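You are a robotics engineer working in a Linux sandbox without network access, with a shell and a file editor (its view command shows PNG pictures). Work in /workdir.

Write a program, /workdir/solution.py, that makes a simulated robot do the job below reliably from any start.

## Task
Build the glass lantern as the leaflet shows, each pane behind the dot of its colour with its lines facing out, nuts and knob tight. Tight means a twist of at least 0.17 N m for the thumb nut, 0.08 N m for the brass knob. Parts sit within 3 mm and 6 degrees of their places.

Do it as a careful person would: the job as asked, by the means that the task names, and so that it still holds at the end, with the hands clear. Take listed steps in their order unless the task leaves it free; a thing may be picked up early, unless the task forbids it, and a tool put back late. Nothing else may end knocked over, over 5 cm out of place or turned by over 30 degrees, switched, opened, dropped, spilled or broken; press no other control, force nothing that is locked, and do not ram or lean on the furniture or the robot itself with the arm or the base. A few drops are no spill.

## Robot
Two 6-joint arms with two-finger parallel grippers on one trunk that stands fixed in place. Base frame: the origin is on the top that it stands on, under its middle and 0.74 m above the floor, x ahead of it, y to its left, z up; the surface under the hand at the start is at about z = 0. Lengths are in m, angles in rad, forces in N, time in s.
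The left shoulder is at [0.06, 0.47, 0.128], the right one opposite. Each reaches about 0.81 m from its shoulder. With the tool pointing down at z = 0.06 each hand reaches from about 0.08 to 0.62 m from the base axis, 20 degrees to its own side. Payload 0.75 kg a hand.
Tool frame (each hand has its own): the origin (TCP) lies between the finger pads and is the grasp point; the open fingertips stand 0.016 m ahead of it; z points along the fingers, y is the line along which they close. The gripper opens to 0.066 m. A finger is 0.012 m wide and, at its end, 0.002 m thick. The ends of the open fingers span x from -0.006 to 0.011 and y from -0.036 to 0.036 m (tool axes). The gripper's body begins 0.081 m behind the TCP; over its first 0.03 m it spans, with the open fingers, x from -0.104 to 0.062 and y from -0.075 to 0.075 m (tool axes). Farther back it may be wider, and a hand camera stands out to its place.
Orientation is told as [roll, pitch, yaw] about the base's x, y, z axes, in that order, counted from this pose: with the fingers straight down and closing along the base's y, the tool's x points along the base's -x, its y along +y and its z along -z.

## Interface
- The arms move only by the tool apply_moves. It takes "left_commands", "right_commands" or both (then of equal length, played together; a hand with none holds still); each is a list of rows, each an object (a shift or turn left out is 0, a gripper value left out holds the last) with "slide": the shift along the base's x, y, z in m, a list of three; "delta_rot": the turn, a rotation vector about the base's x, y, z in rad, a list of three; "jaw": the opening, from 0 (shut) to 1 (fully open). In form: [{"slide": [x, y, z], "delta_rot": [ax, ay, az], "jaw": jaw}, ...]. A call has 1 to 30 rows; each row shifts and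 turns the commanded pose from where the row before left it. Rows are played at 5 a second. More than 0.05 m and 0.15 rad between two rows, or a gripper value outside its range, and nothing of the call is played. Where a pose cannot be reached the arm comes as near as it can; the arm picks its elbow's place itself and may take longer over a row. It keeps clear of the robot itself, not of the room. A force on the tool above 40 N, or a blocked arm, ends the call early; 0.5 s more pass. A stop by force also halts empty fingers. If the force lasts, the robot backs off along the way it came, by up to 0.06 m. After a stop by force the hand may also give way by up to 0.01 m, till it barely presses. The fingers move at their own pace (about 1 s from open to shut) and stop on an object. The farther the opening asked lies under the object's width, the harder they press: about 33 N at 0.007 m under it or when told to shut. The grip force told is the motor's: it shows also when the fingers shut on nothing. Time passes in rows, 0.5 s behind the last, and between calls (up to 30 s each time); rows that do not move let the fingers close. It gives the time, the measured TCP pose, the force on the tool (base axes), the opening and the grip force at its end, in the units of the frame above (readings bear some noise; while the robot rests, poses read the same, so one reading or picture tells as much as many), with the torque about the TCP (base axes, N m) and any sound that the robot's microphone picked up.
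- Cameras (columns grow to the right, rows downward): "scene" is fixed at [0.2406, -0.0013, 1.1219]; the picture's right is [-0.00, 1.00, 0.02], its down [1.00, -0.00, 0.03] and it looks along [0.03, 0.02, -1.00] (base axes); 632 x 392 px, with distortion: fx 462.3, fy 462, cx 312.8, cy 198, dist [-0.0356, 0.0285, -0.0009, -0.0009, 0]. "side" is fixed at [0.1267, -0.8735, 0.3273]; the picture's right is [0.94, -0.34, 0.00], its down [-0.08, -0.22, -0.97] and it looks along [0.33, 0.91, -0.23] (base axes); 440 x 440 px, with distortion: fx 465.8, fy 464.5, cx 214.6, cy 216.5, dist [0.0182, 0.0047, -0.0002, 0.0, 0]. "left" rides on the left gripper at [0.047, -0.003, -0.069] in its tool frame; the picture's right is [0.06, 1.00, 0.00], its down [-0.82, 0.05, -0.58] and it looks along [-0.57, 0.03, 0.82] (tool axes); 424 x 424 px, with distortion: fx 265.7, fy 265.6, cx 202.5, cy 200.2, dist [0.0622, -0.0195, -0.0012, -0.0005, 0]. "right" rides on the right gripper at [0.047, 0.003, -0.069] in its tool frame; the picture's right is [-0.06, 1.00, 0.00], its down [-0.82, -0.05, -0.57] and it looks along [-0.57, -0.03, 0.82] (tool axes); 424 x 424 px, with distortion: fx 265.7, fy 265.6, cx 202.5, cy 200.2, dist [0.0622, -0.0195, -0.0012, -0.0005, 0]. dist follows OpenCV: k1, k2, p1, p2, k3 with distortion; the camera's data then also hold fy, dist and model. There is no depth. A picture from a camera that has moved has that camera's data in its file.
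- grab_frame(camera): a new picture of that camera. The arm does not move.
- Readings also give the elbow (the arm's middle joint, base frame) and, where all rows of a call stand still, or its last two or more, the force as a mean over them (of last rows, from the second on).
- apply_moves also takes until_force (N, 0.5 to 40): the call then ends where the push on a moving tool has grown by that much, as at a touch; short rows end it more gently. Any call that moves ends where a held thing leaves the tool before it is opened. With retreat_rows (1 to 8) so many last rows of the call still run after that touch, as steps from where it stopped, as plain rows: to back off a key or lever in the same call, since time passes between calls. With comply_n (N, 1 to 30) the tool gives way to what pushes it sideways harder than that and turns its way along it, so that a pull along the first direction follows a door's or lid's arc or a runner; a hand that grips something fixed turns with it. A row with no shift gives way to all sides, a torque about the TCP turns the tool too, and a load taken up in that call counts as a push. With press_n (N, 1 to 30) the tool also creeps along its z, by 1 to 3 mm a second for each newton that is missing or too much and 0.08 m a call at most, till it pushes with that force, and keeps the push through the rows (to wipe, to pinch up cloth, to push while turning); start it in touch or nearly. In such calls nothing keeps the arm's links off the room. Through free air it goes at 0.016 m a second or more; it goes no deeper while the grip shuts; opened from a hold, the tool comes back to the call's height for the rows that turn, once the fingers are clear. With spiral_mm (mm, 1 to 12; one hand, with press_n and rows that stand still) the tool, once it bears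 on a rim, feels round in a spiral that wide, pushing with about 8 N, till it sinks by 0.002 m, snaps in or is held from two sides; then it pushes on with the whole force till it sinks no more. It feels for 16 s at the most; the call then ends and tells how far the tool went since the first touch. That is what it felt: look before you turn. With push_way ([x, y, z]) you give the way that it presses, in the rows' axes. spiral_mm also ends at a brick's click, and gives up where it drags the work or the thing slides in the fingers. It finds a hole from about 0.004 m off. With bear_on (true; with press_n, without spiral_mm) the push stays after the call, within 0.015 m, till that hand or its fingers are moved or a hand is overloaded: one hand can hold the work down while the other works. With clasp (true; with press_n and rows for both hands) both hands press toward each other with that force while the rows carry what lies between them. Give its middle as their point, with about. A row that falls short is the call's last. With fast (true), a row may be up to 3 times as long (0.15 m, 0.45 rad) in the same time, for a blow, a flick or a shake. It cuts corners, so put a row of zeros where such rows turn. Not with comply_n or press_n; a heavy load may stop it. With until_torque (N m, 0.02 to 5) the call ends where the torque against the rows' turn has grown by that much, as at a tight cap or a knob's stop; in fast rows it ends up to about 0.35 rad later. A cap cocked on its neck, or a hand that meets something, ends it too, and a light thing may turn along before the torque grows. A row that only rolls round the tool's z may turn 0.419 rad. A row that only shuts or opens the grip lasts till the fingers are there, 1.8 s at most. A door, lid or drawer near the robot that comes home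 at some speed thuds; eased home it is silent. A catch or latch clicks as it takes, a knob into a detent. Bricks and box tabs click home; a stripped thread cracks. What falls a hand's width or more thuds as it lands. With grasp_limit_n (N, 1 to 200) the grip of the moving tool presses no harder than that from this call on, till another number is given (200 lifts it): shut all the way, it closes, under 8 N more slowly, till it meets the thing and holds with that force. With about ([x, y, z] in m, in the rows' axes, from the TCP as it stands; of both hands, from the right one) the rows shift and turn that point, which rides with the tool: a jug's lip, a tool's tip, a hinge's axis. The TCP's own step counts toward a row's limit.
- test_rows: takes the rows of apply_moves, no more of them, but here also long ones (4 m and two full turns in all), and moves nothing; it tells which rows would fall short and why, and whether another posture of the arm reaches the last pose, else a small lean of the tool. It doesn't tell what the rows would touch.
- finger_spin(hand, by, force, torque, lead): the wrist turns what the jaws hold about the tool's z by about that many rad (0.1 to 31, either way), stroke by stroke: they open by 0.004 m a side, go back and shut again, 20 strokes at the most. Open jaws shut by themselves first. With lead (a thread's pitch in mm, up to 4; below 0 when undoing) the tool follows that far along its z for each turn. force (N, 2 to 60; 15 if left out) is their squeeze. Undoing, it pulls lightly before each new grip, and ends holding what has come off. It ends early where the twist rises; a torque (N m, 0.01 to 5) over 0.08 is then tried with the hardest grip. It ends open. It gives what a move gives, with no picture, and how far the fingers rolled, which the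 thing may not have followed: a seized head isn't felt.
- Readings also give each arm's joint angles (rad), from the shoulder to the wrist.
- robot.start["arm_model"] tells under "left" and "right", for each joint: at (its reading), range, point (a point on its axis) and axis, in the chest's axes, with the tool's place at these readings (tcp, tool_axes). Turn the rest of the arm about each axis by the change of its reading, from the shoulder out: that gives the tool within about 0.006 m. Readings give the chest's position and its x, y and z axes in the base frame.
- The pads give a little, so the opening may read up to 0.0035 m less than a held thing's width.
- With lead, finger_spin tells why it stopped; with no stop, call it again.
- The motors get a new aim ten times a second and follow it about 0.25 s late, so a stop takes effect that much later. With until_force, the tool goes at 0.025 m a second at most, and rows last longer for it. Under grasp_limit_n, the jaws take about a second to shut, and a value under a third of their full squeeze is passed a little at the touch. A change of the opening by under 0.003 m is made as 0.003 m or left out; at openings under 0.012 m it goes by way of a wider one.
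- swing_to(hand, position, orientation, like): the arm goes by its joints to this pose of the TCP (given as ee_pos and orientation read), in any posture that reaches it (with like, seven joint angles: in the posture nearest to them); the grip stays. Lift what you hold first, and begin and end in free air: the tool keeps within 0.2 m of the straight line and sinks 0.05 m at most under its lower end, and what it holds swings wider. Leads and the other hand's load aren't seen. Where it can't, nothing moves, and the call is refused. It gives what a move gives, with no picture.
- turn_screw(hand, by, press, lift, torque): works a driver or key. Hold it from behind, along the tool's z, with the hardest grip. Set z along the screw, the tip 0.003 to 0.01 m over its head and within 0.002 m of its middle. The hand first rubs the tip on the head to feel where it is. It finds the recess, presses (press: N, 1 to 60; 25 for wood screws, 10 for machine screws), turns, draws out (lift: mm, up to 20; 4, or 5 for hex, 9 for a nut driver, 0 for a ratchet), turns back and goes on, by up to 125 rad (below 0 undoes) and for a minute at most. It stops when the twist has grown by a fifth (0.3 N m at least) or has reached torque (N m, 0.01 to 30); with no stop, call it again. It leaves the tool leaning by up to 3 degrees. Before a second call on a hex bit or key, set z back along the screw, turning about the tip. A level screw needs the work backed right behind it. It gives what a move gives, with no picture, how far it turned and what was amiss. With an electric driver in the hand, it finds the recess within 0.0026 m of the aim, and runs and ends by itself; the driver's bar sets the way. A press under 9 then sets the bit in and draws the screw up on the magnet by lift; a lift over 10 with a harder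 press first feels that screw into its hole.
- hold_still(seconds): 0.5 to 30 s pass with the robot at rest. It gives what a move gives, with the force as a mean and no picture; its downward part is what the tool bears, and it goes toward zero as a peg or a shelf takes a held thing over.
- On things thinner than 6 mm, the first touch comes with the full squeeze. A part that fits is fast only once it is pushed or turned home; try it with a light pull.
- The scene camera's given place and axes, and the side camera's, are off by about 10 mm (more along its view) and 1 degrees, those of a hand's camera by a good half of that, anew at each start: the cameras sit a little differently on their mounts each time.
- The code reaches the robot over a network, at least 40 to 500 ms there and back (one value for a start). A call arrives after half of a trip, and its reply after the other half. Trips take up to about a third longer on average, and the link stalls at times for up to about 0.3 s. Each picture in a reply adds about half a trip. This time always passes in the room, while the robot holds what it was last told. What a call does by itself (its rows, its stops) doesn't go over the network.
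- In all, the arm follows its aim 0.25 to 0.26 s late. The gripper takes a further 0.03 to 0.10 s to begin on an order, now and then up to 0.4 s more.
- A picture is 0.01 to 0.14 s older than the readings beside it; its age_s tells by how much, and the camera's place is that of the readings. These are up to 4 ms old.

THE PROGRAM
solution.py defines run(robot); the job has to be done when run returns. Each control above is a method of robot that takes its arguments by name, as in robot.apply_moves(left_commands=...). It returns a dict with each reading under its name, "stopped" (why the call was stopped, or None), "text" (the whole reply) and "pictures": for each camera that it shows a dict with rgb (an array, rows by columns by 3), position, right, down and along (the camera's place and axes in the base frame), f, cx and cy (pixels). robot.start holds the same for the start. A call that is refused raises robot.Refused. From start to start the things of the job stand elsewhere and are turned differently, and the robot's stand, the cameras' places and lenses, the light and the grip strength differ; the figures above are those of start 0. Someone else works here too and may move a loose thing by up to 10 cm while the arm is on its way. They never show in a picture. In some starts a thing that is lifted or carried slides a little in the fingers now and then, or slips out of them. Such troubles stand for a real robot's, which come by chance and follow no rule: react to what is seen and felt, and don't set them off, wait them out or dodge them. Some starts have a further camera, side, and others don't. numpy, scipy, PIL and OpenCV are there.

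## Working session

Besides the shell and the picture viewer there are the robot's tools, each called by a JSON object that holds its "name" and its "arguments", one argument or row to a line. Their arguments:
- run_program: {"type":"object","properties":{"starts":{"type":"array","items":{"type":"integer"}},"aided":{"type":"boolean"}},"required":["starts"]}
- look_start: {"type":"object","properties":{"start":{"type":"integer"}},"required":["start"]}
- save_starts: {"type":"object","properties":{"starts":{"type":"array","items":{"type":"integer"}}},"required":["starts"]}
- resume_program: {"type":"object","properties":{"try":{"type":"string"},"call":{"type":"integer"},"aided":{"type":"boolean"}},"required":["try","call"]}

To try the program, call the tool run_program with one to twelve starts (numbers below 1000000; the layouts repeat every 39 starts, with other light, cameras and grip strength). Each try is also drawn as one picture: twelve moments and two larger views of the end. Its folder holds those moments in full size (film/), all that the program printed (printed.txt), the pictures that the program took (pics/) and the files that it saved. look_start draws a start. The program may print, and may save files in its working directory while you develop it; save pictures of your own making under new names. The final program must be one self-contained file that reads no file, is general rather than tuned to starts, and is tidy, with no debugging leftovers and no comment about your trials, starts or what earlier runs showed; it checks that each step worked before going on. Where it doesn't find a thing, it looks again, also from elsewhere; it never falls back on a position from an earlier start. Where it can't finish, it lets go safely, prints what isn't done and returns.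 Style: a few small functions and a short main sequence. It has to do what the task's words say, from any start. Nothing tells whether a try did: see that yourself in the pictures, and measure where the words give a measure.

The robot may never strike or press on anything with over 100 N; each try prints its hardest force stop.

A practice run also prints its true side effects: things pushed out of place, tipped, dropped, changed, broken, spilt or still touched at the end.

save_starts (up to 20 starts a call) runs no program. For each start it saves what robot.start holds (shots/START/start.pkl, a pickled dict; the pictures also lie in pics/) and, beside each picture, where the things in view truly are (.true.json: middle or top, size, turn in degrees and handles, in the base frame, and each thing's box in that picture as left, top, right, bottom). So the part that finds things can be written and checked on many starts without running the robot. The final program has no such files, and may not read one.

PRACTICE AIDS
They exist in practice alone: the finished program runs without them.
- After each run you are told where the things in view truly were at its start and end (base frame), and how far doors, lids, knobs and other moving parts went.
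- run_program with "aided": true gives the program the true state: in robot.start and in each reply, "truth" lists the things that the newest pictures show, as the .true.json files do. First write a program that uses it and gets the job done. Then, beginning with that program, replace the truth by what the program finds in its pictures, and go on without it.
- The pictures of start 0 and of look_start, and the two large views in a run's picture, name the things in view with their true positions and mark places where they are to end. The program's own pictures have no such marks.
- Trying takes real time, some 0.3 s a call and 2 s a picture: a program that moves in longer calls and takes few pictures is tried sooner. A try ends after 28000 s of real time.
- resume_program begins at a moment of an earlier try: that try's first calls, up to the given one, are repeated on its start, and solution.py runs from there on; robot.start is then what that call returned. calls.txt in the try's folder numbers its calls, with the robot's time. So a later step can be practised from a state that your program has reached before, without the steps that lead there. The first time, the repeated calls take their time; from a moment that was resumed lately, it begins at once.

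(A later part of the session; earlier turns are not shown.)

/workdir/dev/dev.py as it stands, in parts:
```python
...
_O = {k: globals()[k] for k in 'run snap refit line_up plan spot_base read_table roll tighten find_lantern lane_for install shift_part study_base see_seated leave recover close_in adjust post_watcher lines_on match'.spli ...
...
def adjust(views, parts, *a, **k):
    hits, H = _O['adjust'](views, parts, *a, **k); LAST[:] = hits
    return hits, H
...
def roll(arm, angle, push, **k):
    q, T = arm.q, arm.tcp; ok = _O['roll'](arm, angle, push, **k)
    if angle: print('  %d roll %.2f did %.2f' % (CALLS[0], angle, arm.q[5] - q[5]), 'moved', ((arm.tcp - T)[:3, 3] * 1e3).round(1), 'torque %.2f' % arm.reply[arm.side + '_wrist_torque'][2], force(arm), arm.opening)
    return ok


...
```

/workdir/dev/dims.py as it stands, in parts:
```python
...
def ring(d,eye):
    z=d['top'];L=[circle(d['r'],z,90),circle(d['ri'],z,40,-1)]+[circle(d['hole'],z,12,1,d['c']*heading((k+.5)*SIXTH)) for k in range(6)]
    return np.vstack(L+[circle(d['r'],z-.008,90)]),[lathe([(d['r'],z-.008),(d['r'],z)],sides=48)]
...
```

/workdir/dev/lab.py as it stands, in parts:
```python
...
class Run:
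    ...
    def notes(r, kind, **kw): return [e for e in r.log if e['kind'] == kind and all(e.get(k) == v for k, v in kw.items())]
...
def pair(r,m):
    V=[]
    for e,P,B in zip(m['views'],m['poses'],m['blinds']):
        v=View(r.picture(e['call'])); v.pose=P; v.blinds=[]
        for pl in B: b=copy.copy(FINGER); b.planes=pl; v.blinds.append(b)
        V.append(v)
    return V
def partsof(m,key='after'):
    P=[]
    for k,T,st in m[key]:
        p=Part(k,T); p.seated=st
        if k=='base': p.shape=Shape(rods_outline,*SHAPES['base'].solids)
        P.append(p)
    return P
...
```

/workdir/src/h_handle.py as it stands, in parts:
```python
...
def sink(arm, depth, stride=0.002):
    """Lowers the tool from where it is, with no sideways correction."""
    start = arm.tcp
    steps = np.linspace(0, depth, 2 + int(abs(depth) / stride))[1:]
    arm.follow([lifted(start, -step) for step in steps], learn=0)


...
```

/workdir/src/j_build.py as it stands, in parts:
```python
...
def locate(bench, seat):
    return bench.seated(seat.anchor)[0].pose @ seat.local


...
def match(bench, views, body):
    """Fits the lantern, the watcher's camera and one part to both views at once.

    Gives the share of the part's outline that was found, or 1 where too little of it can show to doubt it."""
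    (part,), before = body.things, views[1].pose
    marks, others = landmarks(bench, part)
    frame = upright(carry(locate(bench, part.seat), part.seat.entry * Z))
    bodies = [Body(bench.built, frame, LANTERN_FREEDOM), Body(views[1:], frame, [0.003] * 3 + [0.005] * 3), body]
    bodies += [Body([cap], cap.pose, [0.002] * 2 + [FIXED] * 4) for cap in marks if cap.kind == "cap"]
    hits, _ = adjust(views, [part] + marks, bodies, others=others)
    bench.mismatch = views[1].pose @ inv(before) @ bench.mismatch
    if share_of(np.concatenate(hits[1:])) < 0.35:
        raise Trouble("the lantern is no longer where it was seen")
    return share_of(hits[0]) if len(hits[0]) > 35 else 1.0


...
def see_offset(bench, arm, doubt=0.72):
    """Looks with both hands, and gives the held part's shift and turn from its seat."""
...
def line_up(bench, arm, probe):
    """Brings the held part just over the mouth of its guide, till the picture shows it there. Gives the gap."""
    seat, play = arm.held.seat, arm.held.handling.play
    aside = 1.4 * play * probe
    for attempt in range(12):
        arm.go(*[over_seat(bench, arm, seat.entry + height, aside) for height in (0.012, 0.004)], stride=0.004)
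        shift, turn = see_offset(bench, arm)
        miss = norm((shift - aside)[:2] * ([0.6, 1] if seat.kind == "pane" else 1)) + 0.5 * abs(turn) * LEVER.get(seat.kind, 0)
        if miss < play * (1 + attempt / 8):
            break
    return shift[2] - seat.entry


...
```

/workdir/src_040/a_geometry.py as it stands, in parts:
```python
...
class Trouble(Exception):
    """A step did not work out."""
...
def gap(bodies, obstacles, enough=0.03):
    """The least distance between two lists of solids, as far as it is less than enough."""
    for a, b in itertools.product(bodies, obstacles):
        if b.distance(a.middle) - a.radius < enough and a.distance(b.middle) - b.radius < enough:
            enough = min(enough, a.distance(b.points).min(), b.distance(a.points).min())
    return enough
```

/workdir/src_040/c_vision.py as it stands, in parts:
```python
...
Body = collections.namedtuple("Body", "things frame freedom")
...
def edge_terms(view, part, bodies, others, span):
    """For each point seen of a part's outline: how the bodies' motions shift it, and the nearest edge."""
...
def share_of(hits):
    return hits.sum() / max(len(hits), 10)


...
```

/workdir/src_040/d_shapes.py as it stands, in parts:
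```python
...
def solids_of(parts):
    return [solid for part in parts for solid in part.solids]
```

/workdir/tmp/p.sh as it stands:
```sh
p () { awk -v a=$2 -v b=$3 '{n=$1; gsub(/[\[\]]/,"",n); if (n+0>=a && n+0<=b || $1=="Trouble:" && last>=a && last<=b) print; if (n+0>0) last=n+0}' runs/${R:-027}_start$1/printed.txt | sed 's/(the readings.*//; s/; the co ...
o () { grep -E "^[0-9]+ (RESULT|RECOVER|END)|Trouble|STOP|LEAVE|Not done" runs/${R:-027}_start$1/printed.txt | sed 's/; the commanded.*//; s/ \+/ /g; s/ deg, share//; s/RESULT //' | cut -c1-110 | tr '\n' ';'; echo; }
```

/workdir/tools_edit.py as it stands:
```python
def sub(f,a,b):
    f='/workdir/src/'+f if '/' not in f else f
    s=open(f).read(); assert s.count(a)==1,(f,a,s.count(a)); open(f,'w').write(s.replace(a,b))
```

```bash
cd /workdir && . tmp/p.sh; export R=040; grep -n -- "---- knob" runs/040_start225/printed.txt | head -3; awk '/---- knob/{f=1} f' runs/040_start225/printed.txt | sed 's/ \+/ /g; s/ | cam.*//' | cut -c1-150 | head -70
```

```text
520:1453 ---- knob
592:1612 ---- knob
604:1700 ---- knob
1453 ---- knob
 1453 plan knob right cost 0.21 lean 0.00 q5 -1.77 -> -0.08 (0.2s)
 1456 fit loose/take knob 0.90 n[50] 0.9 -0.1 0.3 -0.0 0.0 -0.0
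 1459 fit loose/close_in knob 0.94 n[50] 0.5 -0.2 0.5 -0.0 -0.0 -0.0
 1462 fit loose/close_in knob 0.88 n[54] -0.4 -0.1 0.2 -0.0 0.0 -0.0
 1463 grip knob opening 0.0238 off 0.3 0.7 1.8 
 1466 WATCH left d 0.252 dip 0.29 skew -1.00 along -0.92 lean 0.91 (3.9s)
 1468 M hover 0.82/85 L 0.90/458 off 1.6 0.1 37.4 0.0 tilt 0.8 -1.7 | part -0.1 0.1 -1.2 | base -0.2 -0.1 0.0 0.3
 1471 M line_up 0.81/88 L 0.91/419 off -2.4 -0.4 9.5 0.0 tilt -0.2 0.0 | part -0.0 -0.1 -0.3 | base -0.4 -0.1 -0.0 -0.1
 1474 M line_up 0.74/88 L 0.89/408 off -1.1 0.2 5.7 0.0 tilt 0.7 -1.5 | part 0.4 0.0 -1.8 | base 0.7 0.4 0.2 -0.0
 1477 M line_up 0.82/90 L 0.73/422 off 1.2 -1.4 11.6 0.0 tilt 0.6 -1.4 | part 0.7 0.3 0.2 | base -0.2 -0.3 -0.2 0.0
 1480 M line_up 0.85/88 L 0.72/456 off 1.7 -2.3 12.6 0.0 tilt 0.1 -0.3 | part -0.1 -0.1 -0.4 | base 0.1 0.3 -0.2 -0.0
 1483 M line_up 0.85/91 L 0.72/482 off 0.5 -1.7 13.6 0.0 tilt 0.3 0.1 | part -0.1 0.2 0.2 | base -0.4 -0.1 0.2 0.0
 1486 M line_up 0.84/91 L 0.74/494 off 1.4 -2.1 12.1 0.0 tilt 0.3 -0.5 | part 0.2 -0.1 0.0 | base 0.2 -0.1 -0.0 -0.0
 1489 M line_up 0.83/90 L 0.74/506 off 0.6 -2.3 12.1 0.0 tilt 0.0 -0.1 | part 0.1 -0.1 0.0 | base 0.0 0.0 0.1 -0.2
 1492 M line_up 0.81/89 L 0.71/510 off 0.6 -1.7 13.6 0.0 tilt -0.0 0.5 | part -0.1 -0.0 0.0 | base -0.3 0.0 -0.2 -0.1
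 1495 M line_up 0.80/91 L 0.74/515 off -0.2 -0.5 12.2 0.0 tilt 0.0 0.3 | part -0.1 0.1 0.0 | base 0.1 0.2 0.1 -0.0
 1495 LINED probe [0. 0.] off [-0.16 -0.52 4.21] turn 0.0 tilt [0. 0.3] [ 8.2 19.1 6.1]
 1498 roll 5.21 did 5.21 moved [ 0.2 -0.5 -0.9] torque 0.05 [2.6 5.7 9.4] 0.0238
 1500 M start_thread 0.73/90 L 0.73/523 off 2.1 -2.1 11.4 0.0 tilt 3.6 2.5 | part -0.1 -0.9 0.3 | base 0.2 -0.3 -0.1 0.2
 1502 roll -5.21 did -5.20 moved [0.4 0.6 1.2] torque -0.01 [ 4.6 10.7 4.5] 0.0238
 1505 M line_up 0.81/89 L 0.76/511 off 1.3 -2.0 11.4 0.0 tilt -0.2 0.2 | part 0.1 -0.3 0.3 | base 0.0 0.1 0.2 -0.1
 1508 M line_up 0.80/88 L 0.76/511 off 1.3 -1.6 11.7 0.0 tilt 0.1 0.2 | part -0.2 -0.0 -0.1 | base -0.2 0.3 -0.1 -0.0
 1511 M line_up 0.77/90 L 0.76/515 off 1.1 -1.5 11.2 0.0 tilt 0.2 0.3 | part -0.1 0.0 0.0 | base 0.0 -0.3 0.2 -0.1
 1514 M line_up 0.81/91 L 0.75/520 off 1.3 -1.5 11.8 0.0 tilt -0.0 0.3 | part 0.1 0.2 0.4 | base -0.3 0.1 -0.0 -0.0
 1517 M line_up 0.81/90 L 0.74/524 off 0.0 -1.1 11.8 0.0 tilt 0.1 -0.0 | part -0.0 -0.1 -0.2 | base 0.3 -0.1 -0.1 0.0
 1517 LINED probe [0. 0.] off [ 0.03 -1.14 3.79] turn 0.0 tilt [ 0.1 -0. ] [ 6.8 18.7 4.2]
 1520 roll 5.21 did 5.21 moved [-0.1 -1.3 -0.7] torque 0.01 [-1.7 -6. 2.6] 0.0238
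 1522 M start_thread 0.80/91 L 0.73/522 off 0.1 -1.3 11.0 0.0 tilt 1.9 -0.3 | part -0.1 -0.1 0.4 | base -0.2 0.1 -0.3 0.1
 1524 roll -5.21 did -5.20 moved [-0.1 -0.2 0.6] torque -0.04 [-0.2 -2.2 -5.4] 0.0238
 1527 M line_up 0.84/90 L 0.73/522 off -0.2 -0.7 12.0 0.0 tilt 0.0 -0.3 | part -0.2 -0.2 -0.4 | base 0.0 -0.1 -0.3 -0.1
 1527 LINED probe [0. 0.] off [-0.19 -0.69 4.02] turn 0.0 tilt [ 0. -0.3] [1.1 1.2 4.7]
 1530 roll 5.21 did 5.20 moved [-0.2 -0.7 -0.8] torque 0.02 [-0.5 -0.7 4.8] 0.0238
 1532 M start_thread 0.78/91 L 0.75/524 off 0.2 -1.1 9.9 0.0 tilt 1.8 -0.6 | part -0.0 0.2 1.0 | base 0.2 0.2 0.5 0.1
 1534 roll -5.20 did -5.20 moved [ 0.1 -0.4 0.9] torque -0.05 [ 0.6 3.2 -0.3] 0.0238
 1537 M line_up 0.78/90 L 0.71/511 off 0.2 0.4 10.4 0.0 tilt 0.2 -0.0 | part -0.0 0.0 0.1 | base -0.2 -0.0 -0.1 -0.1
 1537 LINED probe [0. 1.] off [0.15 0.39 2.42] turn 0.0 tilt [ 0.2 -0. ] [1.1 2.4 4.6]
 1540 roll 5.21 did 5.21 moved [ 0.4 -1.1 -1.3] torque 0.02 [ 2.2 5. 10.1] 0.0238
 1542 M start_thread 0.76/88 L 0.76/510 off 0.7 -0.8 8.4 0.0 tilt 1.0 -0.2 | part 0.0 -0.3 0.3 | base 0.2 -0.0 -0.1 0.1
 1544 roll -5.21 did -5.19 moved [ 0.1 -0.2 1.2] torque -0.03 [2.7 8.9 2.6] 0.0238
 1547 M line_up 0.75/88 L 0.73/519 off 0.3 -1.9 11.4 0.0 tilt -0.3 1.0 | part -0.2 -0.1 0.2 | base -0.1 -0.1 0.2 -0.1
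 1547 LINED probe [-0. -1.] off [ 0.28 -1.85 3.41] turn 0.0 tilt [-0.3 1. ] [ 6.5 17.3 8.4]
 1550 roll 5.21 did 5.21 moved [-0.5 -1.1 -1.5] torque 0.02 [ 0.5 -0.4 5. ] 0.0238
 1552 M start_thread 0.76/89 L 0.74/518 off 0.6 -2.1 9.3 0.0 tilt 0.2 -1.4 | part -0.2 -0.1 1.9 | base -0.2 -0.2 0.1 0.1
 1554 roll -5.21 did -5.20 moved [-0.1 -0.2 0.1] torque -0.01 [1.8 5.4 0.1] 0.0238
 1557 M line_up 0.77/87 L 0.75/513 off -1.0 0.4 9.0 0.0 tilt 0.0 -0.6 | part 0.5 -0.1 -0.9 | base 0.2 0.0 -0.4 -0.1
 1560 M line_up 0.80/86 L 0.72/518 off 0.5 -0.4 10.9 0.0 tilt 0.4 -1.0 | part 0.4 0.0 0.4 | base -0.0 0.1 0.1 0.0
 1560 LINED probe [1. 0.] off [ 0.52 -0.41 2.94] turn 0.0 tilt [ 0.4 -1. ] [0.6 3.4 4.6]
 1563 roll 5.21 did 5.21 moved [-0.6 -1.2 -0.9] torque 0.06 [-0.9 0. 4.7] 0.0238
 1565 M start_thread 0.82/87 L 0.76/498 off 0.6 -0.5 7.1 0.0 tilt 0.6 -0.2 | part -0.3 -0.2 0.5 | base -0.3 -0.1 0.1 0.1
 1567 roll -5.21 did -5.20 moved [-0.1 0.8 1. ] torque -0.05 [ 3.4 11.3 3.8] 0.0238
 1570 M line_up 0.74/88 L 0.72/518 off -0.3 -0.5 13.0 0.0 tilt -0.2 0.2 | part -0.3 -0.2 0.3 | base 0.1 0.1 0.2 -0.1
 1573 M line_up 0.77/87 L 0.71/518 off -0.2 0.5 14.2 0.0 tilt 0.5 -0.5 | part 0.4 0.1 -0.2 | base 0.1 -0.2 0.2 -0.0
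 1576 M line_up 0.75/87 L 0.71/518 off 0.3 1.2 12.6 0.0 tilt 0.3 -0.5 | part -0.1 0.1 -0.3 | base -0.1 0.3 -0.1 -0.0
 1579 M line_up 0.77/86 L 0.70/516 off 0.3 -1.2 12.7 0.0 tilt 0.1 0.0 | part -0.0 0.0 0.0 | base 0.0 -0.1 -0.5 0.0
 1582 M line_up 0.75/87 L 0.73/515 off 0.4 -1.1 11.0 0.0 tilt 0.2 -0.1 | part -0.0 0.1 -0.1 | base 0.1 0.1 0.1 0.0
 1585 M line_up 0.75/87 L 0.69/514 off 0.6 -1.3 11.1 0.0 tilt 0.2 -0.1 | part 0.1 0.0 0.3 | base -0.0 -0.1 0.4 -0.0
 1588 M line_up 0.75/86 L 0.73/523 off 1.4 -2.1 16.8 0.0 tilt -0.2 1.5 | part -0.5 -0.2 -0.4 | base 0.0 -0.1 -0.1 0.0
 1591 M line_up 0.72/87 L 0.70/523 off 1.4 -1.9 16.8 0.0 tilt 0.3 0.7 | part -0.3 -0.1 -0.2 | base 0.0 0.2 0.0 0.0
 1594 M line_up 0.75/87 L 0.73/522 off 1.5 -1.8 16.9 0.0 tilt 0.2 0.6 | part -0.3 -0.2 0.0 | base 0.1 0.0 -0.2 -0.0
 1597 M line_up 0.80/83 L 0.69/522 off 0.2 -1.6 17.3 0.0 tilt -0.3 1.5 | part -0.5 -0.1 0.3 | base -0.1 -0.2 0.1 -0.0
 1600 M line_up 0.83/83 L 0.73/527 off 0.8 -1.0 17.8 0.0 tilt 0.1 1.0 | part -0.4 -0.2 0.1 | base 0.2 0.2 0.1 0.0
 1603 M line_up 0.81/83 L 0.74/528 off 0.1 -0.7 18.2 0.0 tilt 0.4 1.4 | part -0.4 -0.2 0.3 | base -0.1 -0.1 -0.0 -0.0
 1603 LINED probe [-1. 0.] off [ 0.12 -0.7 10.24] turn 0.0 tilt [0.4 1.4] [ 5.6 13.4 13.7]
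 [1605] STOP apply_moves stopped in row 11 (right hand): the torque grew by the amount asked; the commanded pose is now the measured one
 1605 roll 5.21 did 1.21 moved [ 5.8 -4.3 -2.1] torque -0.06 [1.5 2.7 3.2] 0.0228
 1607 M start_thread 0.38/40 L 0.69/542 off 9.4 -18.1 12.2 0.0 tilt 11.6 6.2 | part 0.3 -0.7 3.1 | base -0.1 0.4 0.2 -0.0
 1607 fit held/start_thread knob 0.58 n[21, 7] -5.3 4.8 9.8 23.1 25.0 6.0
 1607 M start_thread 0.71/28 L 0.69/538 off 12.6 -11.4 21.7 0.0 tilt 15.5 42.7 | part -0.2 0.2 -0.2 | base 0.0 -0.0 -0.0 -0.0
 1608 roll -1.21 did -1.19 moved [-0.7 1.3 -0.7] torque -0.02 [1.2 1.2 0.8] 0.0228
```

```bash
cd /workdir && cat src/g_find.py
```

```text
# ---------------------------------------------------------------- finding things

Look = collections.namedtuple("Look", "count levels top radius tint share")
LOOKS = {
    "base": Look(1, [0], 0.017, BASE_RADIUS, (-0.12, -0.2, -0.8), 0.6),
    "ring": Look(1, [0, 0.016], RING_HEIGHT, RING_RADIUS, (0.15, -0.05, -0.8), 0.4),
    "post": Look(6, [0, 0.014], POST_HEIGHT, 0.012, (0.19, -0.03, -1.15), 0.5),
    "pane": Look(6, [0.012], PANE_HEIGHT, 0.003, None, 0.47),
    "cap": Look(1, [0], 0.0075, 0.034, (0.55, 0.3, -0.6), 0.55),
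    "candle": Look(1, [0], 0.0485, 0.02, (-0.13, -0.19, 0.2), 0.5),
    "cup": Look(1, [0], 0.032, 0.0235, (-0.06, -0.09, -0.14), 0.33),
    "nut": Look(3, [0, 0.014], 0.012, 0.0125, (0.05, 0.4, -0.15), 0.55),
    "knob": Look(1, [0], 0.02, 0.0125, (0.09, 0.45, -0.35), 0.55),
}
BRASS = ("nut", "knob")
SLANTS = {"nut": 0.6, "knob": 0.15}
TOPPLED = {"nut": [np.pi / 2], "knob": [1.17, np.pi / 2]}
PERCHES = {"cup": 0.023, "candle": 0.023, "ring": max(ROD_TOPS), "nut": ROOF, "cap": ROOF, "knob": ROOF}
HUES = {"red": -0.1, "orange": 0.95, "yellow": 1.55, "green": 2.2, "blue": -2.05, "purple": -1.2}
LEAFLET = (0.19, 0.42, 0.21)


def wood_tint(view):
    """The tint of the table top in a view: that of the brighter half of what it shows at table level."""
    cells = CELLS[20:260:4, 20:-20:4].reshape(-1, 3)
    uv = view.project(cells[view.shows(cells)])
    if len(uv) < 20:
        uv = np.argwhere(view.unhidden[::8, ::8] > 0.9)[:, ::-1] * 8
    tints = tint_of(sample(view.image, uv[None])[0])
    return np.median(tints[tints[:, 2] >= np.median(tints[:, 2])], axis=0)


class Survey:
    """Views from above, laid over each other on level planes: what is at a plane's height comes out sharp."""

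    def __init__(self, views):
        self.views = views
        for view in views:
            view.wood = wood_tint(view)

    def from_above(self, height):
        """For each view: its picture on the plane, and how well it sees each cell."""
        cells = cv2.resize(CELLS, None, fx=0.2, fy=0.2, interpolation=cv2.INTER_AREA) + height * Z
        for view in self.views:
            ray = view.pose[:3, 3] - cells
            weight = 0.09 * ray[..., 2] ** 4 / norm(ray, axis=2) ** 6
            maps = cv2.resize(np.dstack([view.project(cells), weight]).astype(np.float32), CELLS.shape[1::-1])
            yield view, sample(view.image, maps), maps[..., 2] * sample(view.unhidden, maps).clip(0, 1)

    def layer(self, height):
        """The mean grain and the mean tint, against the wood's, on a plane."""
        total, weights = 0, 0.02
        for view, image, weight in self.from_above(height):
            total = total + np.dstack([grain_of(image, 0.3), tint_of(image) - view.wood]) * weight[..., None]
            weights = weights + weight
        return np.split(total / weights[..., None], [2], axis=2)

    def covered(self):
        """The cells where the views agree that something other than the bare table is seen."""
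        odd, weights = 0, 0.002
        for view, image, weight in self.from_above(0.004):
            red, green, bright = np.moveaxis(cv2.GaussianBlur(tint_of(image) - view.wood, (0, 0), 1), -1, 0)
            odd = odd + weight * ((abs(red - 0.25 * green) > 0.06) | (abs(green - 0.1) > 0.27) | (bright < -0.8))
            weights = weights + weight
        return odd > 0.6 * weights

    def nearest(self, point, count):
        """The views that show a point best."""
        views = [view for view in self.views if view.shows(point[None])[0] and norm(view.pose[:3, 3] - point) < 0.65]
        return sorted(views, key=lambda view: norm((view.pose[:3, 3] - point) * [1.5, 1.5, 1]))[:count]

    def tints(self, points):
        """The tints of some neighbouring points in each of the nearest views."""
        views = [view for view in self.nearest(points.mean(0), 9) if view.shows(points).all()][:5]
        return np.array([tint_of(sample(view.image, view.project(points)[None])[0]) - view.wood for view in views]
                        or [0 * points])


def votes(grain, outline, yaws=(0,)):
    """For each cell, how much of a level outline lies on edges when its origin is there, and at which yaw."""
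    size, best, best_yaw = int(norm(outline[:, :2], axis=1).max() / CELL) + 2, -np.inf, 0
    for yaw in yaws:
        kernels = np.zeros((2, 2 * size + 1, 2 * size + 1), np.float32)
        points, normals = (outline[:, i:i + 3] @ rot(Z * yaw).T for i in (0, 6))
        for (x, y, _), (nx, ny, _) in zip((points / CELL).round().astype(int) + size, normals):
            kernels[:, x, y] += np.array([ny * ny - nx * nx, 2 * nx * ny]) / len(outline)
        score = sum(cv2.filter2D(grain[..., i].copy(), -1, kernels[i], borderType=cv2.BORDER_CONSTANT) for i in (0, 1))
        best, best_yaw = np.maximum(score, best), np.where(score > best, yaw, best_yaw)
    return best, best_yaw


def disc_mean(image, radius):
    disc = cv2.getStructuringElement(cv2.MORPH_ELLIPSE, (2 * int(radius / CELL) + 1,) * 2).astype(np.float32)
    return cv2.filter2D(image, -1, disc / disc.sum())


def peaks(score, count):
    spots = np.argwhere(score == ndimage.maximum_filter(score, 17))
    return [tuple(spot) for spot in spots[np.argsort(-score[tuple(spots.T)])[:count]]]


def proposals(survey, kind, count, more_levels=()):
    """Likely poses of a kind of part, the likeliest first, each with its score."""
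    look, found = LOOKS[kind], []
    for level in look.levels + list(more_levels):
        grain, tint = survey.layer(level + look.top)
        if kind == "pane":
            top = np.vstack([segment(side * Y - 0.028 * X, side * Y + 0.028 * X, Y, 28) for side in (0.003, -0.003)])
            score, yaw = votes(grain, top, np.arange(0, np.pi, np.pi / 30))
            score += 0.4 * norm(disc_mean(tint, 0.002)[..., :2], axis=2).clip(0, 0.7)
        else:
            score, yaw = votes(grain, circle(look.radius, 0, 120))
            score -= norm((disc_mean(tint, 0.8 * look.radius) - look.tint) * [1, 0.7, 0.4], axis=2)
        found += [(score[spot], upright(CELLS[spot] + level * Z, yaw[spot])) for spot in peaks(score, count)]
    return sorted(found, key=lambda pair: -pair[0])[:count]


def has_hole(survey, T, top):
    """Whether the middle of a brass part's top is much darker than the rest of it."""
    spots = np.vstack([circle(r, top, 8)[:, :3] for r in (0.0007, 0.002, 0.0035, 0.007)])
    brightness = survey.tints(carry(T, spots))[..., 2]
    return np.median(np.median(brightness[:, 24:], axis=1) - brightness[:, :24].min(1)) > 0.55


def is_clear(survey, T, top):
    """Whether the wood's own colour shows through a part."""
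    red, _, bright = np.median(survey.tints(carry(T, circle(0.014, top, 12)[:, :3])), axis=(0, 1))
    return -0.2 < red < 0.06 and bright > -0.6


def groove_marks(view, T, turns):
    """How clearly the walls of a groove show in a post's top, in each of these directions from its x axis."""
    corners = np.array([(0.0107, 0.0035, 0), (0.006, 0.0035, 0), (0.006, -0.0035, 0), (0.0107, -0.0035, 0)]) + POST_HEIGHT * Z
    walls = np.vstack([np.linspace(a, b, 6)[1:-1] + side * np.cross(b - a, Z) / norm(b - a)
                       for a, b in zip(corners, corners[1:]) for side in (0.0013, -0.0013)])
    uv = view.project(np.array([carry(T @ upright(0 * Z, turn), walls) for turn in turns]))
    sides = tint_of(sample(view.image, uv)).reshape(len(turns), 3, 2, 4, 3).mean(3)
    return np.sqrt(norm(sides[:, :, 0] - sides[:, :, 1], axis=2)).mean(1)


def groove_turn(sights):
    """The turn that puts a post's grooves where the views show them, given each view with the post's pose in it."""
    turns = np.arange(-36, 36) * np.pi / 36
    return turns[np.argmax(sum(groove_marks(view, T, turns + side) for view, T in sights for side in (SIXTH, -SIXTH)))]


def at_rest(part, T, rise, turn):
    """The freedom of a part that rests at a pose, with so much in height and in yaw, and the frame that it is told in."""
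    if not part.lying:
        return [0.003, 0.003, rise, FIXED, FIXED, turn if part.handling.turns else FIXED], pose(T[:3, 3])
    middle = upright(carry(T, part.handling.height * Z), bearing(T[:3, 2]))
    return [0.003, 0.003, rise, FIXED, 0.05 if part.kind == "knob" else FIXED, turn], middle


def best_fit(views, part, starts):
    """Fits a resting part to the views from each start. Gives the best pose, and each view's own pose and share."""
    T = max((fit(views, part, T, *at_rest(part, T, 0.002, 0.2), (4, 3, 2)) for T in starts), key=lambda x: x[1])[0]
    return T, *zip(*[fit([view], part, T, [0.0015] * 3 + [FIXED] * 3, spans=(3, 2, 2))[:2] for view in views])


def examine(survey, kind, T):
    """Fits a standing part to the nearest views; gives its pose and the share of its outline that they show."""
    views = survey.nearest(carry(T, LOOKS[kind].top * Z), 4)
    yaws = {"post": np.arange(12) * np.pi / 6, "ring": np.arange(20) * SIXTH / 20}.get(kind, [0])
    T, poses, shares = best_fit(views, Part(kind, T), [T @ upright(0 * Z, yaw) for yaw in yaws])
    if kind == "post":
        T = T @ upright(0 * Z, groove_turn(list(zip(views, poses))))
    return T, np.mean(shares) * is_genuine(survey, kind, T, np.mean(shares))


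def examine_lying(survey, kind, T):
    """The same for a part that has fallen on its side."""
    look = LOOKS[kind]
    views = survey.nearest(carry(T, look.top * Z), 4)
    toppled = [pose(0.012 * Z, rot(Y * slant)) @ pose(-0.6 * look.top * Z) for slant in TOPPLED[kind]]
    levels = [ROOF] if T[2, 3] > EAVES else look.levels
    starts = [upright([*T[:2, 3], level], yaw) @ rest
              for level, yaw, rest in itertools.product(levels, np.arange(16) * np.pi / 8, toppled)]
    starts = [scan(views, SHAPES[kind], start, [0.009, 0.009, 0], count=1)[0] for start in starts]
    T, _, shares = best_fit(views, Part(kind, toppled[0]), starts)
    return T, np.mean(shares)


def is_genuine(survey, kind, T, share):
    """Tells a part whose outline fits by this share from the things that look like it."""
    top = LOOKS[kind].top
    if kind not in BRASS:
        return kind != "cup" or is_clear(survey, T, top)
    if share < LOOKS[kind].share or has_hole(survey, T, top) != (kind == "nut"):
        return False
    return share > 0.8 or all(examine_lying(survey, other, T)[1] < share for other in BRASS)


def find_parts(bench, survey, kind, examine, strictness):
    """Looks for the missing parts of a kind wherever nothing else is known to be; once it is their turn, also on the lantern."""
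    look, found, parts = LOOKS[kind], [], bench.loose(kind)
    wanted, perch = look.count - len(bench.seated(kind)), [PERCHES[kind]] if kind == bench.due and kind in PERCHES else []
    for score, T in proposals(survey, kind, 4 * look.count + 8, perch) if len(parts) < wanted else ():
        middle = carry(T, look.top / 2 * Z)
        vacant = all(solid.distance(middle) > 0.004 for solid in bench.obstacles())
        if score > -0.05 and vacant and (apart(T, bench.base.pose) < BASE_RADIUS) == (T[2, 3] in perch):
            T, share = examine(survey, kind, T) if survey.nearest(carry(T, look.top * Z), 1) else (T, 0)
            doubt = 0.25 * sum(apart(T, spot) < 0.015 for spot in bench.letdowns)
            found += [(share + score / 2 - doubt, T)] if share > strictness * look.share else []
    for _, T in sorted(found, key=lambda pair: -pair[0]):
        if len(parts) < wanted and all(apart(T, part.pose) > 0.02 for part in parts):
            parts.append(Part(kind, T))
            bench.parts.append(parts[-1])


def name_colours(tints, names):
    """Gives each of the tints another of the names, by its hue."""
    misfit = [[abs(wrap(bearing(tint) - HUES[name])) ** 2 for name in names] for tint in tints]
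    return [names[index] for index in linear_sum_assignment(misfit)[1]]


def pane_colours(survey, panes, names):
    tops = segment([-0.02, 0, PANE_HEIGHT], [0.02, 0, PANE_HEIGHT], Y, 9)[:, :3]
    return name_colours([np.median(survey.tints(carry(pane.pose, tops)), axis=(0, 1)) for pane in panes], names)


def lines_on(view, T):
    """How clearly thin upright lines show near the top of the face that looks along a pane's y axis."""
    face = np.arange(-0.023, 0.0231, 0.0005)[:, None, None] * X + 0.003 * Y + np.arange(0.076, 0.092, 0.002)[:, None] * Z
    profile = np.log(sample(view.image, view.project(carry(T, face))).clip(0) + 20).mean((1, 2))
    return np.sort(np.abs(profile - ndimage.median_filter(profile, 17, mode="nearest")))[-8:].mean()


def read_dots(survey, base):
    spot = circle(0.003, BASE_TOP, 6)[:, :3]
    tints = [np.median(survey.tints(carry(base.pose, spot + 0.08 * heading(k * SIXTH))), axis=(0, 1)) for k in range(6)]
    return name_colours(tints, COLOURS)


def rod_lengths(survey, base):
    """For each rod, how clearly it goes on above the height of the short ones."""
    scores = np.zeros(6)
    for view, k in itertools.product(survey.views, range(6)):
        stretch = Shape(lambda eye: flanks([(0.003, 0.134), (0.003, 0.141)], eye, 4, at=RODS[k]))
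        _, uv, normal, _ = outline_in(view, stretch, base.pose)
        for (u, v), (nx, ny) in zip(uv.round().astype(int), normal):
            scores[k] += view.grain[v, u] @ [nx * nx - ny * ny, 2 * nx * ny]
    return scores


def landmarks(bench, *without):
    """The parts by whose edges the lantern is told, and the solids of all the others."""
    marks = [part for part in bench.built if part.kind in ("base", "post", "ring", "cap") and part not in without]
    return marks, solids_of(part for part in bench.parts if part not in marks + list(without))


def find_lantern(bench, survey):
    """Finds anew where the base stands with all that is built on it."""
    yaw, trials = bearing(bench.base.pose[:3, 0]), []
    spots = [bench.base.pose] + [T for _, T in proposals(survey, "base", 4)]
    for turn, spot in itertools.product(np.array([0, 1, -1, 2, -2, 3]) * SIXTH / 7, spots):
        bench.shift_lantern(upright(spot[:3, 3], yaw + turn) @ inv(bench.base.pose))
        views, (marks, others) = survey.nearest(carry(spot, 0.05 * Z), 5), landmarks(bench)
        if views:
            body = Body(bench.built, bench.base.pose, [0.01, 0.01, 0.001, FIXED, FIXED, 0.1])
            hits, _ = adjust(views, marks, [body], (8, 5, 3, 3), others)
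            trials.append((share_of(np.concatenate(hits)), bench.base.pose))
            if trials[-1][0] > 0.6:
                break
    bench.shift_lantern(max(trials, key=lambda trial: trial[0])[1] @ inv(bench.base.pose))


def find_wall(survey):
    """The wall behind the table: the last long straight edge across it."""
    edge = np.vstack([segment(0.25 * side * Y, 0.52 * side * Y, X, 100) for side in (1, -1)])
    score, yaw = (values[:, len(CELLS[0]) // 2] for values in votes(survey.layer(0)[0], edge, np.arange(-4, 5) * 0.007))
    row = np.argmax(score * (CELLS[:, 0, 0] > 0.62))
    return box((0, 0.1), (-1, 1), (0, 0.7)).at(upright(CELLS[row, 0, 0] * X, yaw[row]))


def find_leaflet(survey):
    """The leaflet's stand, a tent whose foot is a rectangle of white card."""
    depth, width, height = LEAFLET
    grain, tint = survey.layer(0)
    foot = np.vstack([segment(-width / 2 * Y, width / 2 * Y, X, 200)] + [
        segment(side * Y, side * Y + depth * X, Y, 80) for side in (width / 2, -width / 2)])
    score, yaw = votes(grain, foot, np.arange(-0.3, 0.301, 0.015))
    card = cv2.boxFilter((tint[..., 1] < -0.15) * (tint[..., 2] > -0.6) * 1.0, -1, (int(width / CELL), 40), anchor=(-1, 0))
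    spot = peaks(score + 0.5 * card, 1)[0]
    tent = Solid([(x, y, z) for x, z in ((0, 0), (depth, 0), (0.65 * depth, height)) for y in (-width / 2, width / 2)])
    return tent.at(upright(CELLS[spot], yaw[spot]))


def find_clutter(bench, survey):
    """For each cell, the distance to whatever else covers the table: holders, and things that are no part of the job."""
    mask = survey.covered()
    for solid in bench.fixtures + solids_of(part for part in bench.parts if part.pose[2, 3] < 0.006 + 0.0125 * part.lying):
        mask[mask] = solid.distance(CELLS[mask] + solid.points[:, 2].min() * Z + 0.001 * Z) > 0.01
    return CELL * ndimage.distance_transform_edt(~ndimage.binary_opening(mask, np.ones((7, 7))))


def survey_poses(arm, round_):
    """Where a hand goes to look over its half of the table; each round looks from somewhat other places."""
    inward = -np.sign(arm.shoulder[1])
    fan = np.array([76, 50, 24, -2]) - 9 * (round_ % 2)
    stations = [(0.42, 0.29, 0, a) for a in fan] + [(0.2, 0.29, 0, a) for a in fan[::-1]] + [(0.47, 0.29, 2.5, a) for a in fan]
    stations += [(0.23, 0.22, 2.7, a) for a in fan[::-1]]
    swing = -0.35 * (round_ % 3)
    return [arm.within_reach(pose(arm.shoulder * [1, 1, 0] + radius * heading(inward * np.radians(angle)) + height * Z,
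                                  tool_axes(inward * (np.radians(angle) + turn + swing))))
            for radius, height, turn, angle in stations]


def take_stock(bench):
    """Looks over the whole table, and finds anew every part that is not yet in its place."""
    views = []
    for arm in bench.arms:
        for T in survey_poses(arm, bench.surveys):
            if arm.reaches(T) and gap(hand(T, OPEN), bench.fixtures) > 0.02:
                travel(bench, arm, T, opening=OPEN)
                views.append(snap(arm))
    bench.surveys += 1
    read_table(bench, Survey(views))


def read_table(bench, survey):
    bench.walls = [find_wall(survey), find_leaflet(survey)]
    bench.parts = bench.built
    find_lantern(bench, survey)
    for kind in LOOKS:
        find_parts(bench, survey, kind, examine, 0.8)
    for kind in BRASS:
        find_parts(bench, survey, kind, examine_lying, 1.1)
    if bench.loose("pane"):
        left = [colour for colour in COLOURS if colour not in [pane.colour for pane in bench.seated("pane")]]
        for pane, colour in zip(bench.loose("pane"), pane_colours(survey, bench.loose("pane"), left)):
            pane.colour = colour
    bench.clutter = find_clutter(bench, survey)
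```

```bash
cd /workdir && cat dev/lab.py | head -120; for f in runs/039_start*/printed.txt runs/040_start*/printed.txt runs/035_start*/printed.txt; do awk '/---- knob/{f=1} f && /M start_thread/{printf "%s,%s,%s ", $9,$10,$11} END{print ""}' $f | cut -c1-80; done | tr '\n' '|'
```

```text
import pickle, glob, numpy as np, cv2, sys
import solution as s
from solution import *
from tools import *
np.set_printoptions(precision=4, suppress=True, linewidth=170)
MM = np.array([1e3, 1e3, 1e3, 57.3, 57.3, 57.3])
class Run:
    def __init__(r, d):
        G = pickle.load(open(glob.glob(f'runs/{d}*/log.pkl')[0] if not d.endswith('.pkl') else d, 'rb')) if 'start' not in d else pickle.load(open(f'runs/{d}/log.pkl','rb'))
        r.log = G['log']; r.start = G['start']; r.replies = {n: (name, kw, q) for n, name, kw, q in G['replies']}
        for path in glob.glob(f'runs/{d}/replies.pkl'):
            f = open(path, 'rb')
            while f.peek(1): n, name, kw, q = pickle.load(f); r.replies[n] = name, kw, q
    def picture(r, call):
        p = dict(list(r.replies[call][2]['pictures'].values())[0]); p['rgb'] = cv2.imdecode(p['rgb'], 1); return p
    def notes(r, kind, **kw): return [e for e in r.log if e['kind'] == kind and all(e.get(k) == v for k, v in kw.items())]
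def canvas(v, sc=2, gamma=.7):
    return cv2.resize((255 * (v.image[..., ::-1].clip(0,255) / 255.) ** gamma).astype(np.uint8), None, fx=sc, fy=sc, interpolation=cv2.INTER_CUBIC)
def dots(im, uv, sc=2, col=(0, 255, 0), r=.9):
    for p in uv:
        if np.all(np.abs(p) < 2000): cv2.circle(im, tuple(int(x) for x in ((p + .5) * sc - .5) * 16), int(16*r), col, -1, cv2.LINE_AA, 4)
    return im
def overlay(v, shape, T, sc=2, im=None, col=(0,255,0)):
    return dots(canvas(v, sc) if im is None else im, outline_in(v, shape, T)[1], sc, col)
def zoom(v, centre, half, size=400, gamma=.7, marks=()):
    c = v.project(np.array(centre)); k = size / (2 * half)
    A = np.array([[k, 0, size / 2 - k * c[0]], [0, k, size / 2 - k * c[1]]])
    im = cv2.warpAffine((255 * (v.image[..., ::-1].clip(0,255) / 255.) ** gamma).astype(np.uint8), A, (size, size), flags=cv2.INTER_CUBIC)
    for uv, col in zip(marks, [(0,255,0),(255,0,255),(255,255,0)]):
        for p in uv @ A[:, :2].T + A[:, 2]:
            if np.all(np.abs(p) < 2000): cv2.circle(im, tuple(int(x) for x in p * 16), 18, col, -1, cv2.LINE_AA, 4)
    return im
def Vw(r,e):
    v=View(r.picture(e['call']));v.pose=e['pose'];v.blinds=fingers(inv(e['pose'])@e['tcp'],e['opening']);return v
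def showfits(r,F,size=300,cols=5,out='tmp/m1.png',half=None):
    ims=[];labs=[]
    for f in F:
        v=Vw(r,f['view']);p=Part(f['what'],f['T']);o=solids_of([Part(*x) for x in f['parts']]);uv=outline_in(v,p.shape,p.pose,o)[1]
        al=outline_in(v,p.shape,p.pose)[1] if len(uv)<3 else uv
        lo,hi=(al.min(0),al.max(0)) if len(al) else (np.zeros(2),np.ones(2)*424);c=(lo+hi)/2;P=v.pose[:3,3]+v.rays(c[None])[0]*.1
        ims.append(zoom(v,P,half or max((hi-lo).max()*.62,25),size,marks=[uv]));labs.append('%d %s %s'%(f['call'],f['tag'],f['what']))
    montage(ims,out,cols,labels=labs)
def survey_views(r):
    cal=r.notes('cal')[0]
    class R: start=r.start
    b=Bench(R)
    for a,(o,m,br) in zip(b.arms,cal['cal']): a.offsets,a.mount,a.bracket=o,m,br
    b.base=Part('base',cal['base']); b.parts.append(b.base)
    V={}
    for e in r.notes('view'):
        v=View(r.picture(e['call'])); a=b.arms[e['side']=='right']; v.told=v.pose; v.arm=a; v.raw=e['pose']
        tcp=a.forward(a.joints(v.told@inv(a.bracket))+a.offsets); v.pose=tcp@a.mount; v.blinds=fingers(tcp,e['opening']); v.call=e['call']
        V.setdefault(e['tag'],[]).append(v)
    return b,V
def pair(r,m):
    V=[]
    for e,P,B in zip(m['views'],m['poses'],m['blinds']):
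        v=View(r.picture(e['call'])); v.pose=P; v.blinds=[]
        for pl in B: b=copy.copy(FINGER); b.planes=pl; v.blinds.append(b)
        V.append(v)
    return V
def partsof(m,key='after'):
    P=[]
    for k,T,st in m[key]:
        p=Part(k,T); p.seated=st
        if k=='base': p.shape=Shape(rods_outline,*SHAPES['base'].solids)
        P.append(p)
    return P
def showmatch(r,M,size=450,cols=4,half=(.07,.09),which=(0,1),marks=True,out='tmp/m1.png',dz=0):
    ims=[];labs=[]
    for m in M:
        P=partsof(m); part=P[m['index']]; c=carry(m['seat'],(m['entry']+dz)*Z)
        for i,v in enumerate(pair(r,m)):
            if i not in which: continue
            U=[outline_in(v,p.shape,p.pose,solids_of(q for q in P if q is not p))[1] for p in [part]+[p for p in P if p.seated and p is not part and p.kind in('base','post','ring','cap')]]
            ims.append(zoom(v,c,min(212,half[i]*265/norm(v.pose[:3,3]-c)),size,marks=[U[0],np.vstack(U[1:])] if marks else [])); labs.append('%d %s %s'%(m['call'],m['tag'],m['name']))
    montage(ims,out,cols,labels=labs)
-0.1,4.4,0.0 |-0.1,4.9,0.0 |-0.3,4.6,0.0 |0.2,4.8,0.0 |0.2,4.3,0.0 |1.6,5.0,0.0 |1.0,5.3,0.0 0.8,5.3,0.0 |0.2,5.7,0.0 |0.0,5.0,0.0 |0.1,4.7,0.0 |0.5,4.8,0.0 |-0.1,3.8,0.0 |0.9,4.3,0.0 |0.3,4.0,0.0 |-0.4,4.5,0.0 -0.4,4.4,0.0 |-2.1,11.4,0.0 -1.3,11.0,0.0 -1.1,9.9,0.0 -0.8,8.4,0.0 -2.1,9.3,0.0 -0.5,7.1,0.0 |-0.1,4.6,0.0 -0.1,4.7,0.0 |0.2,4.9,0.0 |0.3,5.7,0.0 |-0.1,4.9,0.0 -0.2,5.0,0.0 |0.1,4.2,0.0 0.1,4.1,0.0 |0.1,4.0,0.0 |-0.3,5.4,0.0 ||-0.1,4.3,0.0 -0.2,4.3,0.0 |-0.1,4.3,0.0 |-0.0,5.8,0.0 |0.4,4.8,0.0 |-0.2,4.4,0.0 |-0.5,5.3,0.0 -0.6,5.3,0.0 |
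```

```bash
cd /workdir && cat > tmp/a.py <<'E'
from dev.lab import *
for st in (220,221,222,223,224,225,226,227,228,229):
    r=Run('040_start%d'%st)
    M=[m for m in r.notes('match') if m['what']=='knob']
    out=[]
    for m in (M[:22] if st==225 else M[:7]+M[7::6]):
        P=partsof(m); cap=[p for p in P if p.kind=='cap'][0]; ring=[p for p in P if p.kind=='ring'][0]
        hits=[]
        for v in pair(r,m):
            t=s._O['adjust'] if hasattr(s,'_O') else None
            rows=edge_terms(v,cap,[Body([cap],cap.pose,[1]*6)],solids_of(q for q in P if q is not cap),2)
            hits.append((np.abs(rows[:,-2])<1)*np.sqrt(rows[:,-1]))
        o=(inv(ring.pose)@cap.pose)[:3,3]*1e3
        out.append('%s %.2f(%.1f,%.1f)'%(m['tag'][:2],share_of(np.concatenate(hits)),o[0],o[1]))
    print(st,' '.join(out))
E
./py tmp/a.py
```

```text
220 ho 0.86(0.5,0.3) li 0.87(0.7,0.5) li 0.88(0.8,0.6) li 0.89(0.9,0.5) st 0.85(0.4,-0.9) cl 0.90(0.9,-0.4) cl 0.92(1.2,-0.0) cl 0.82(0.3,-0.7) cl 0.81(-0.0,-0.8)
221 ho 0.88(1.5,0.5) li 0.92(1.6,0.5) st 0.76(0.3,-0.5) cl 0.95(0.5,-0.1) cl 0.93(0.5,-0.0) cl 0.91(0.2,1.2) cl 0.90(-0.2,0.0) cl 0.89(-0.2,0.1)
222 ho 0.85(0.1,0.8) li 0.85(0.0,1.1) st 0.86(0.8,-0.9) cl 0.87(0.4,-0.2) cl 0.91(0.4,-0.1) cl 0.91(0.6,0.5) cl 0.92(0.6,0.9) cl 0.93(0.6,0.9)
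223 ho 0.91(0.1,-0.1) li 0.92(-0.1,-0.1) st 0.85(0.9,-0.8) cl 0.90(0.9,-1.0) cl 0.92(0.4,-1.0) cl 0.89(0.2,-0.7) cl 0.90(0.3,0.1) cl 0.89(0.3,0.2)
224 ho 0.88(0.4,0.9) li 0.93(0.4,1.0) li 0.93(0.4,1.0) li 0.93(0.3,1.0) li 0.93(0.3,1.0) li 0.94(0.4,1.0) li 0.93(0.4,1.0) st 0.84(-1.0,-0.5) cl 0.90(-0.7,0.5) cl 0.92(-0.9,1.0)
225 ho 0.93(0.6,0.8) li 0.92(0.5,1.1) li 0.87(1.3,0.0) li 0.53(2.3,-0.3) li 0.46(2.3,-3.4) li 0.43(0.4,-5.3) li 0.47(0.6,-7.1) li 0.44(-0.3,-8.9) li 0.38(-1.8,-10.3) li 0.45(-1.8,-10.9) st 0.44(-1.1,-13.9) li 0.47(-1.7,-14.9) li 0.45(-3.4,-15.5) li 0.49(-4.6,-16.6) li 0.46(-4.0,-18.2) li 0.47(-4.5,-19.4) st 0.46(-3.8,-20.3) li 0.39(-5.0,-21.8) st 0.48(-4.2,-22.8) li 0.37(-5.5,-23.3) st 0.52(-4.9,-24.7) li 0.38(-4.4,-25.5)
226 ho 0.85(-0.2,1.5) li 0.87(-0.2,1.4) li 0.87(-0.2,1.3) li 0.85(-0.2,1.4) li 0.85(-0.2,1.4) st 0.80(1.1,0.1) st 0.80(1.0,0.1) cl 0.84(0.7,-0.2) cl 0.82(0.6,-0.8) cl 0.83(-0.0,-1.0)
227 ho 0.82(0.7,1.9) li 0.81(0.7,2.4) li 0.81(0.6,2.6) li 0.88(0.7,2.5) li 0.88(0.8,2.4) li 0.82(0.7,2.5) st 0.83(0.4,-0.9) cl 0.84(0.4,-0.6) cl 0.90(0.4,-0.2) cl 0.92(1.0,0.5)
228 ho 0.88(0.6,-0.1) li 0.94(0.6,-0.2) li 0.90(0.4,-0.2) st 0.94(0.3,-1.1) cl 0.93(0.5,-0.8) cl 0.93(0.6,-0.8) cl 0.93(0.4,-0.7) cl 0.94(0.3,-0.8) cl 0.95(-0.0,-1.1) cl 0.94(0.2,-1.0)
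229 ho 0.84(-1.0,1.0) li 0.89(-1.0,0.9) li 0.89(-1.0,1.0) li 0.88(-1.1,0.9) li 0.88(-1.1,0.8) st 0.82(-0.3,-1.5) st 0.81(-0.3,-1.5) cl 0.74(-0.7,-1.2) cl 0.81(-0.9,-0.7) cl 0.84(-1.0,-0.8)
```

```bash
cd /workdir && cat > tmp/e.py <<'E'
from tools_edit import sub
sub('src/j_build.py','''    hits, _ = adjust(views, [part] + marks, bodies, others=others)
    bench.mismatch''','''    hits, _ = adjust(views, [part] + marks, bodies, others=others)
    for mark, found in zip(marks, hits[1:]):
        if mark.kind == "cap" and share_of(found) < 0.62:  # It may hang on the knob, and has to go back to the middle.
            mark.pose = locate(bench, mark.seat)
    bench.mismatch''')
sub('src/j_build.py','''    """Brings the held part just over the mouth of its guide, till the picture shows it there. Gives the gap."""''',
'''    """Brings the held part just over the mouth of its guide, till it is seen there or already in it. Gives the gap."""''')
sub('src/j_build.py','''        if miss < play * (1 + attempt / 8):
''','''        if miss < play * (1 + attempt / 8) or shift[2] < seat.entry - 0.001:
''')
E
./py tmp/e.py
cat > dev/t4.py <<'E'


ONCE = set()
def once(*key):
    new = key not in ONCE; ONCE.add(key); return new


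_line_up = line_up
def line_up(bench, arm, probe):
    gap_ = _line_up(bench, arm, probe)
    if arm.held.kind == 'knob' and once('dip'):
        print('%d SABOTAGE dip' % CALLS[0]); sink(arm, gap_ + 0.008); roll(arm, 1.0, 6); roll(arm, -1.0, 0); see_offset(bench, arm)
        return _line_up(bench, arm, probe)
    return gap_


_start_thread = start_thread
def start_thread(bench, arm):
    _start_thread(bench, arm)
    if arm.held.kind == 'knob' and once('trouble'):
        print('%d SABOTAGE trouble on the thread' % CALLS[0]); raise Trouble('pretended')


_install = install
def install(bench, seat):
    if seat.kind in ('cup', 'candle', 'pane', 'nut'): return
    _install(bench, seat)
E
./build.sh dev/hooks.py dev/dev.py dev/t4.py; rm -rf src_041; cp -r src src_041; df -h /workdir | tail -1; free -m | head -2
```

```text
2387 solution.py
/dev/vda        252G   15G   67G  19% /
               total        used        free      shared  buff/cache   available
Mem:            3984         440        1847          13        1996        3544
```

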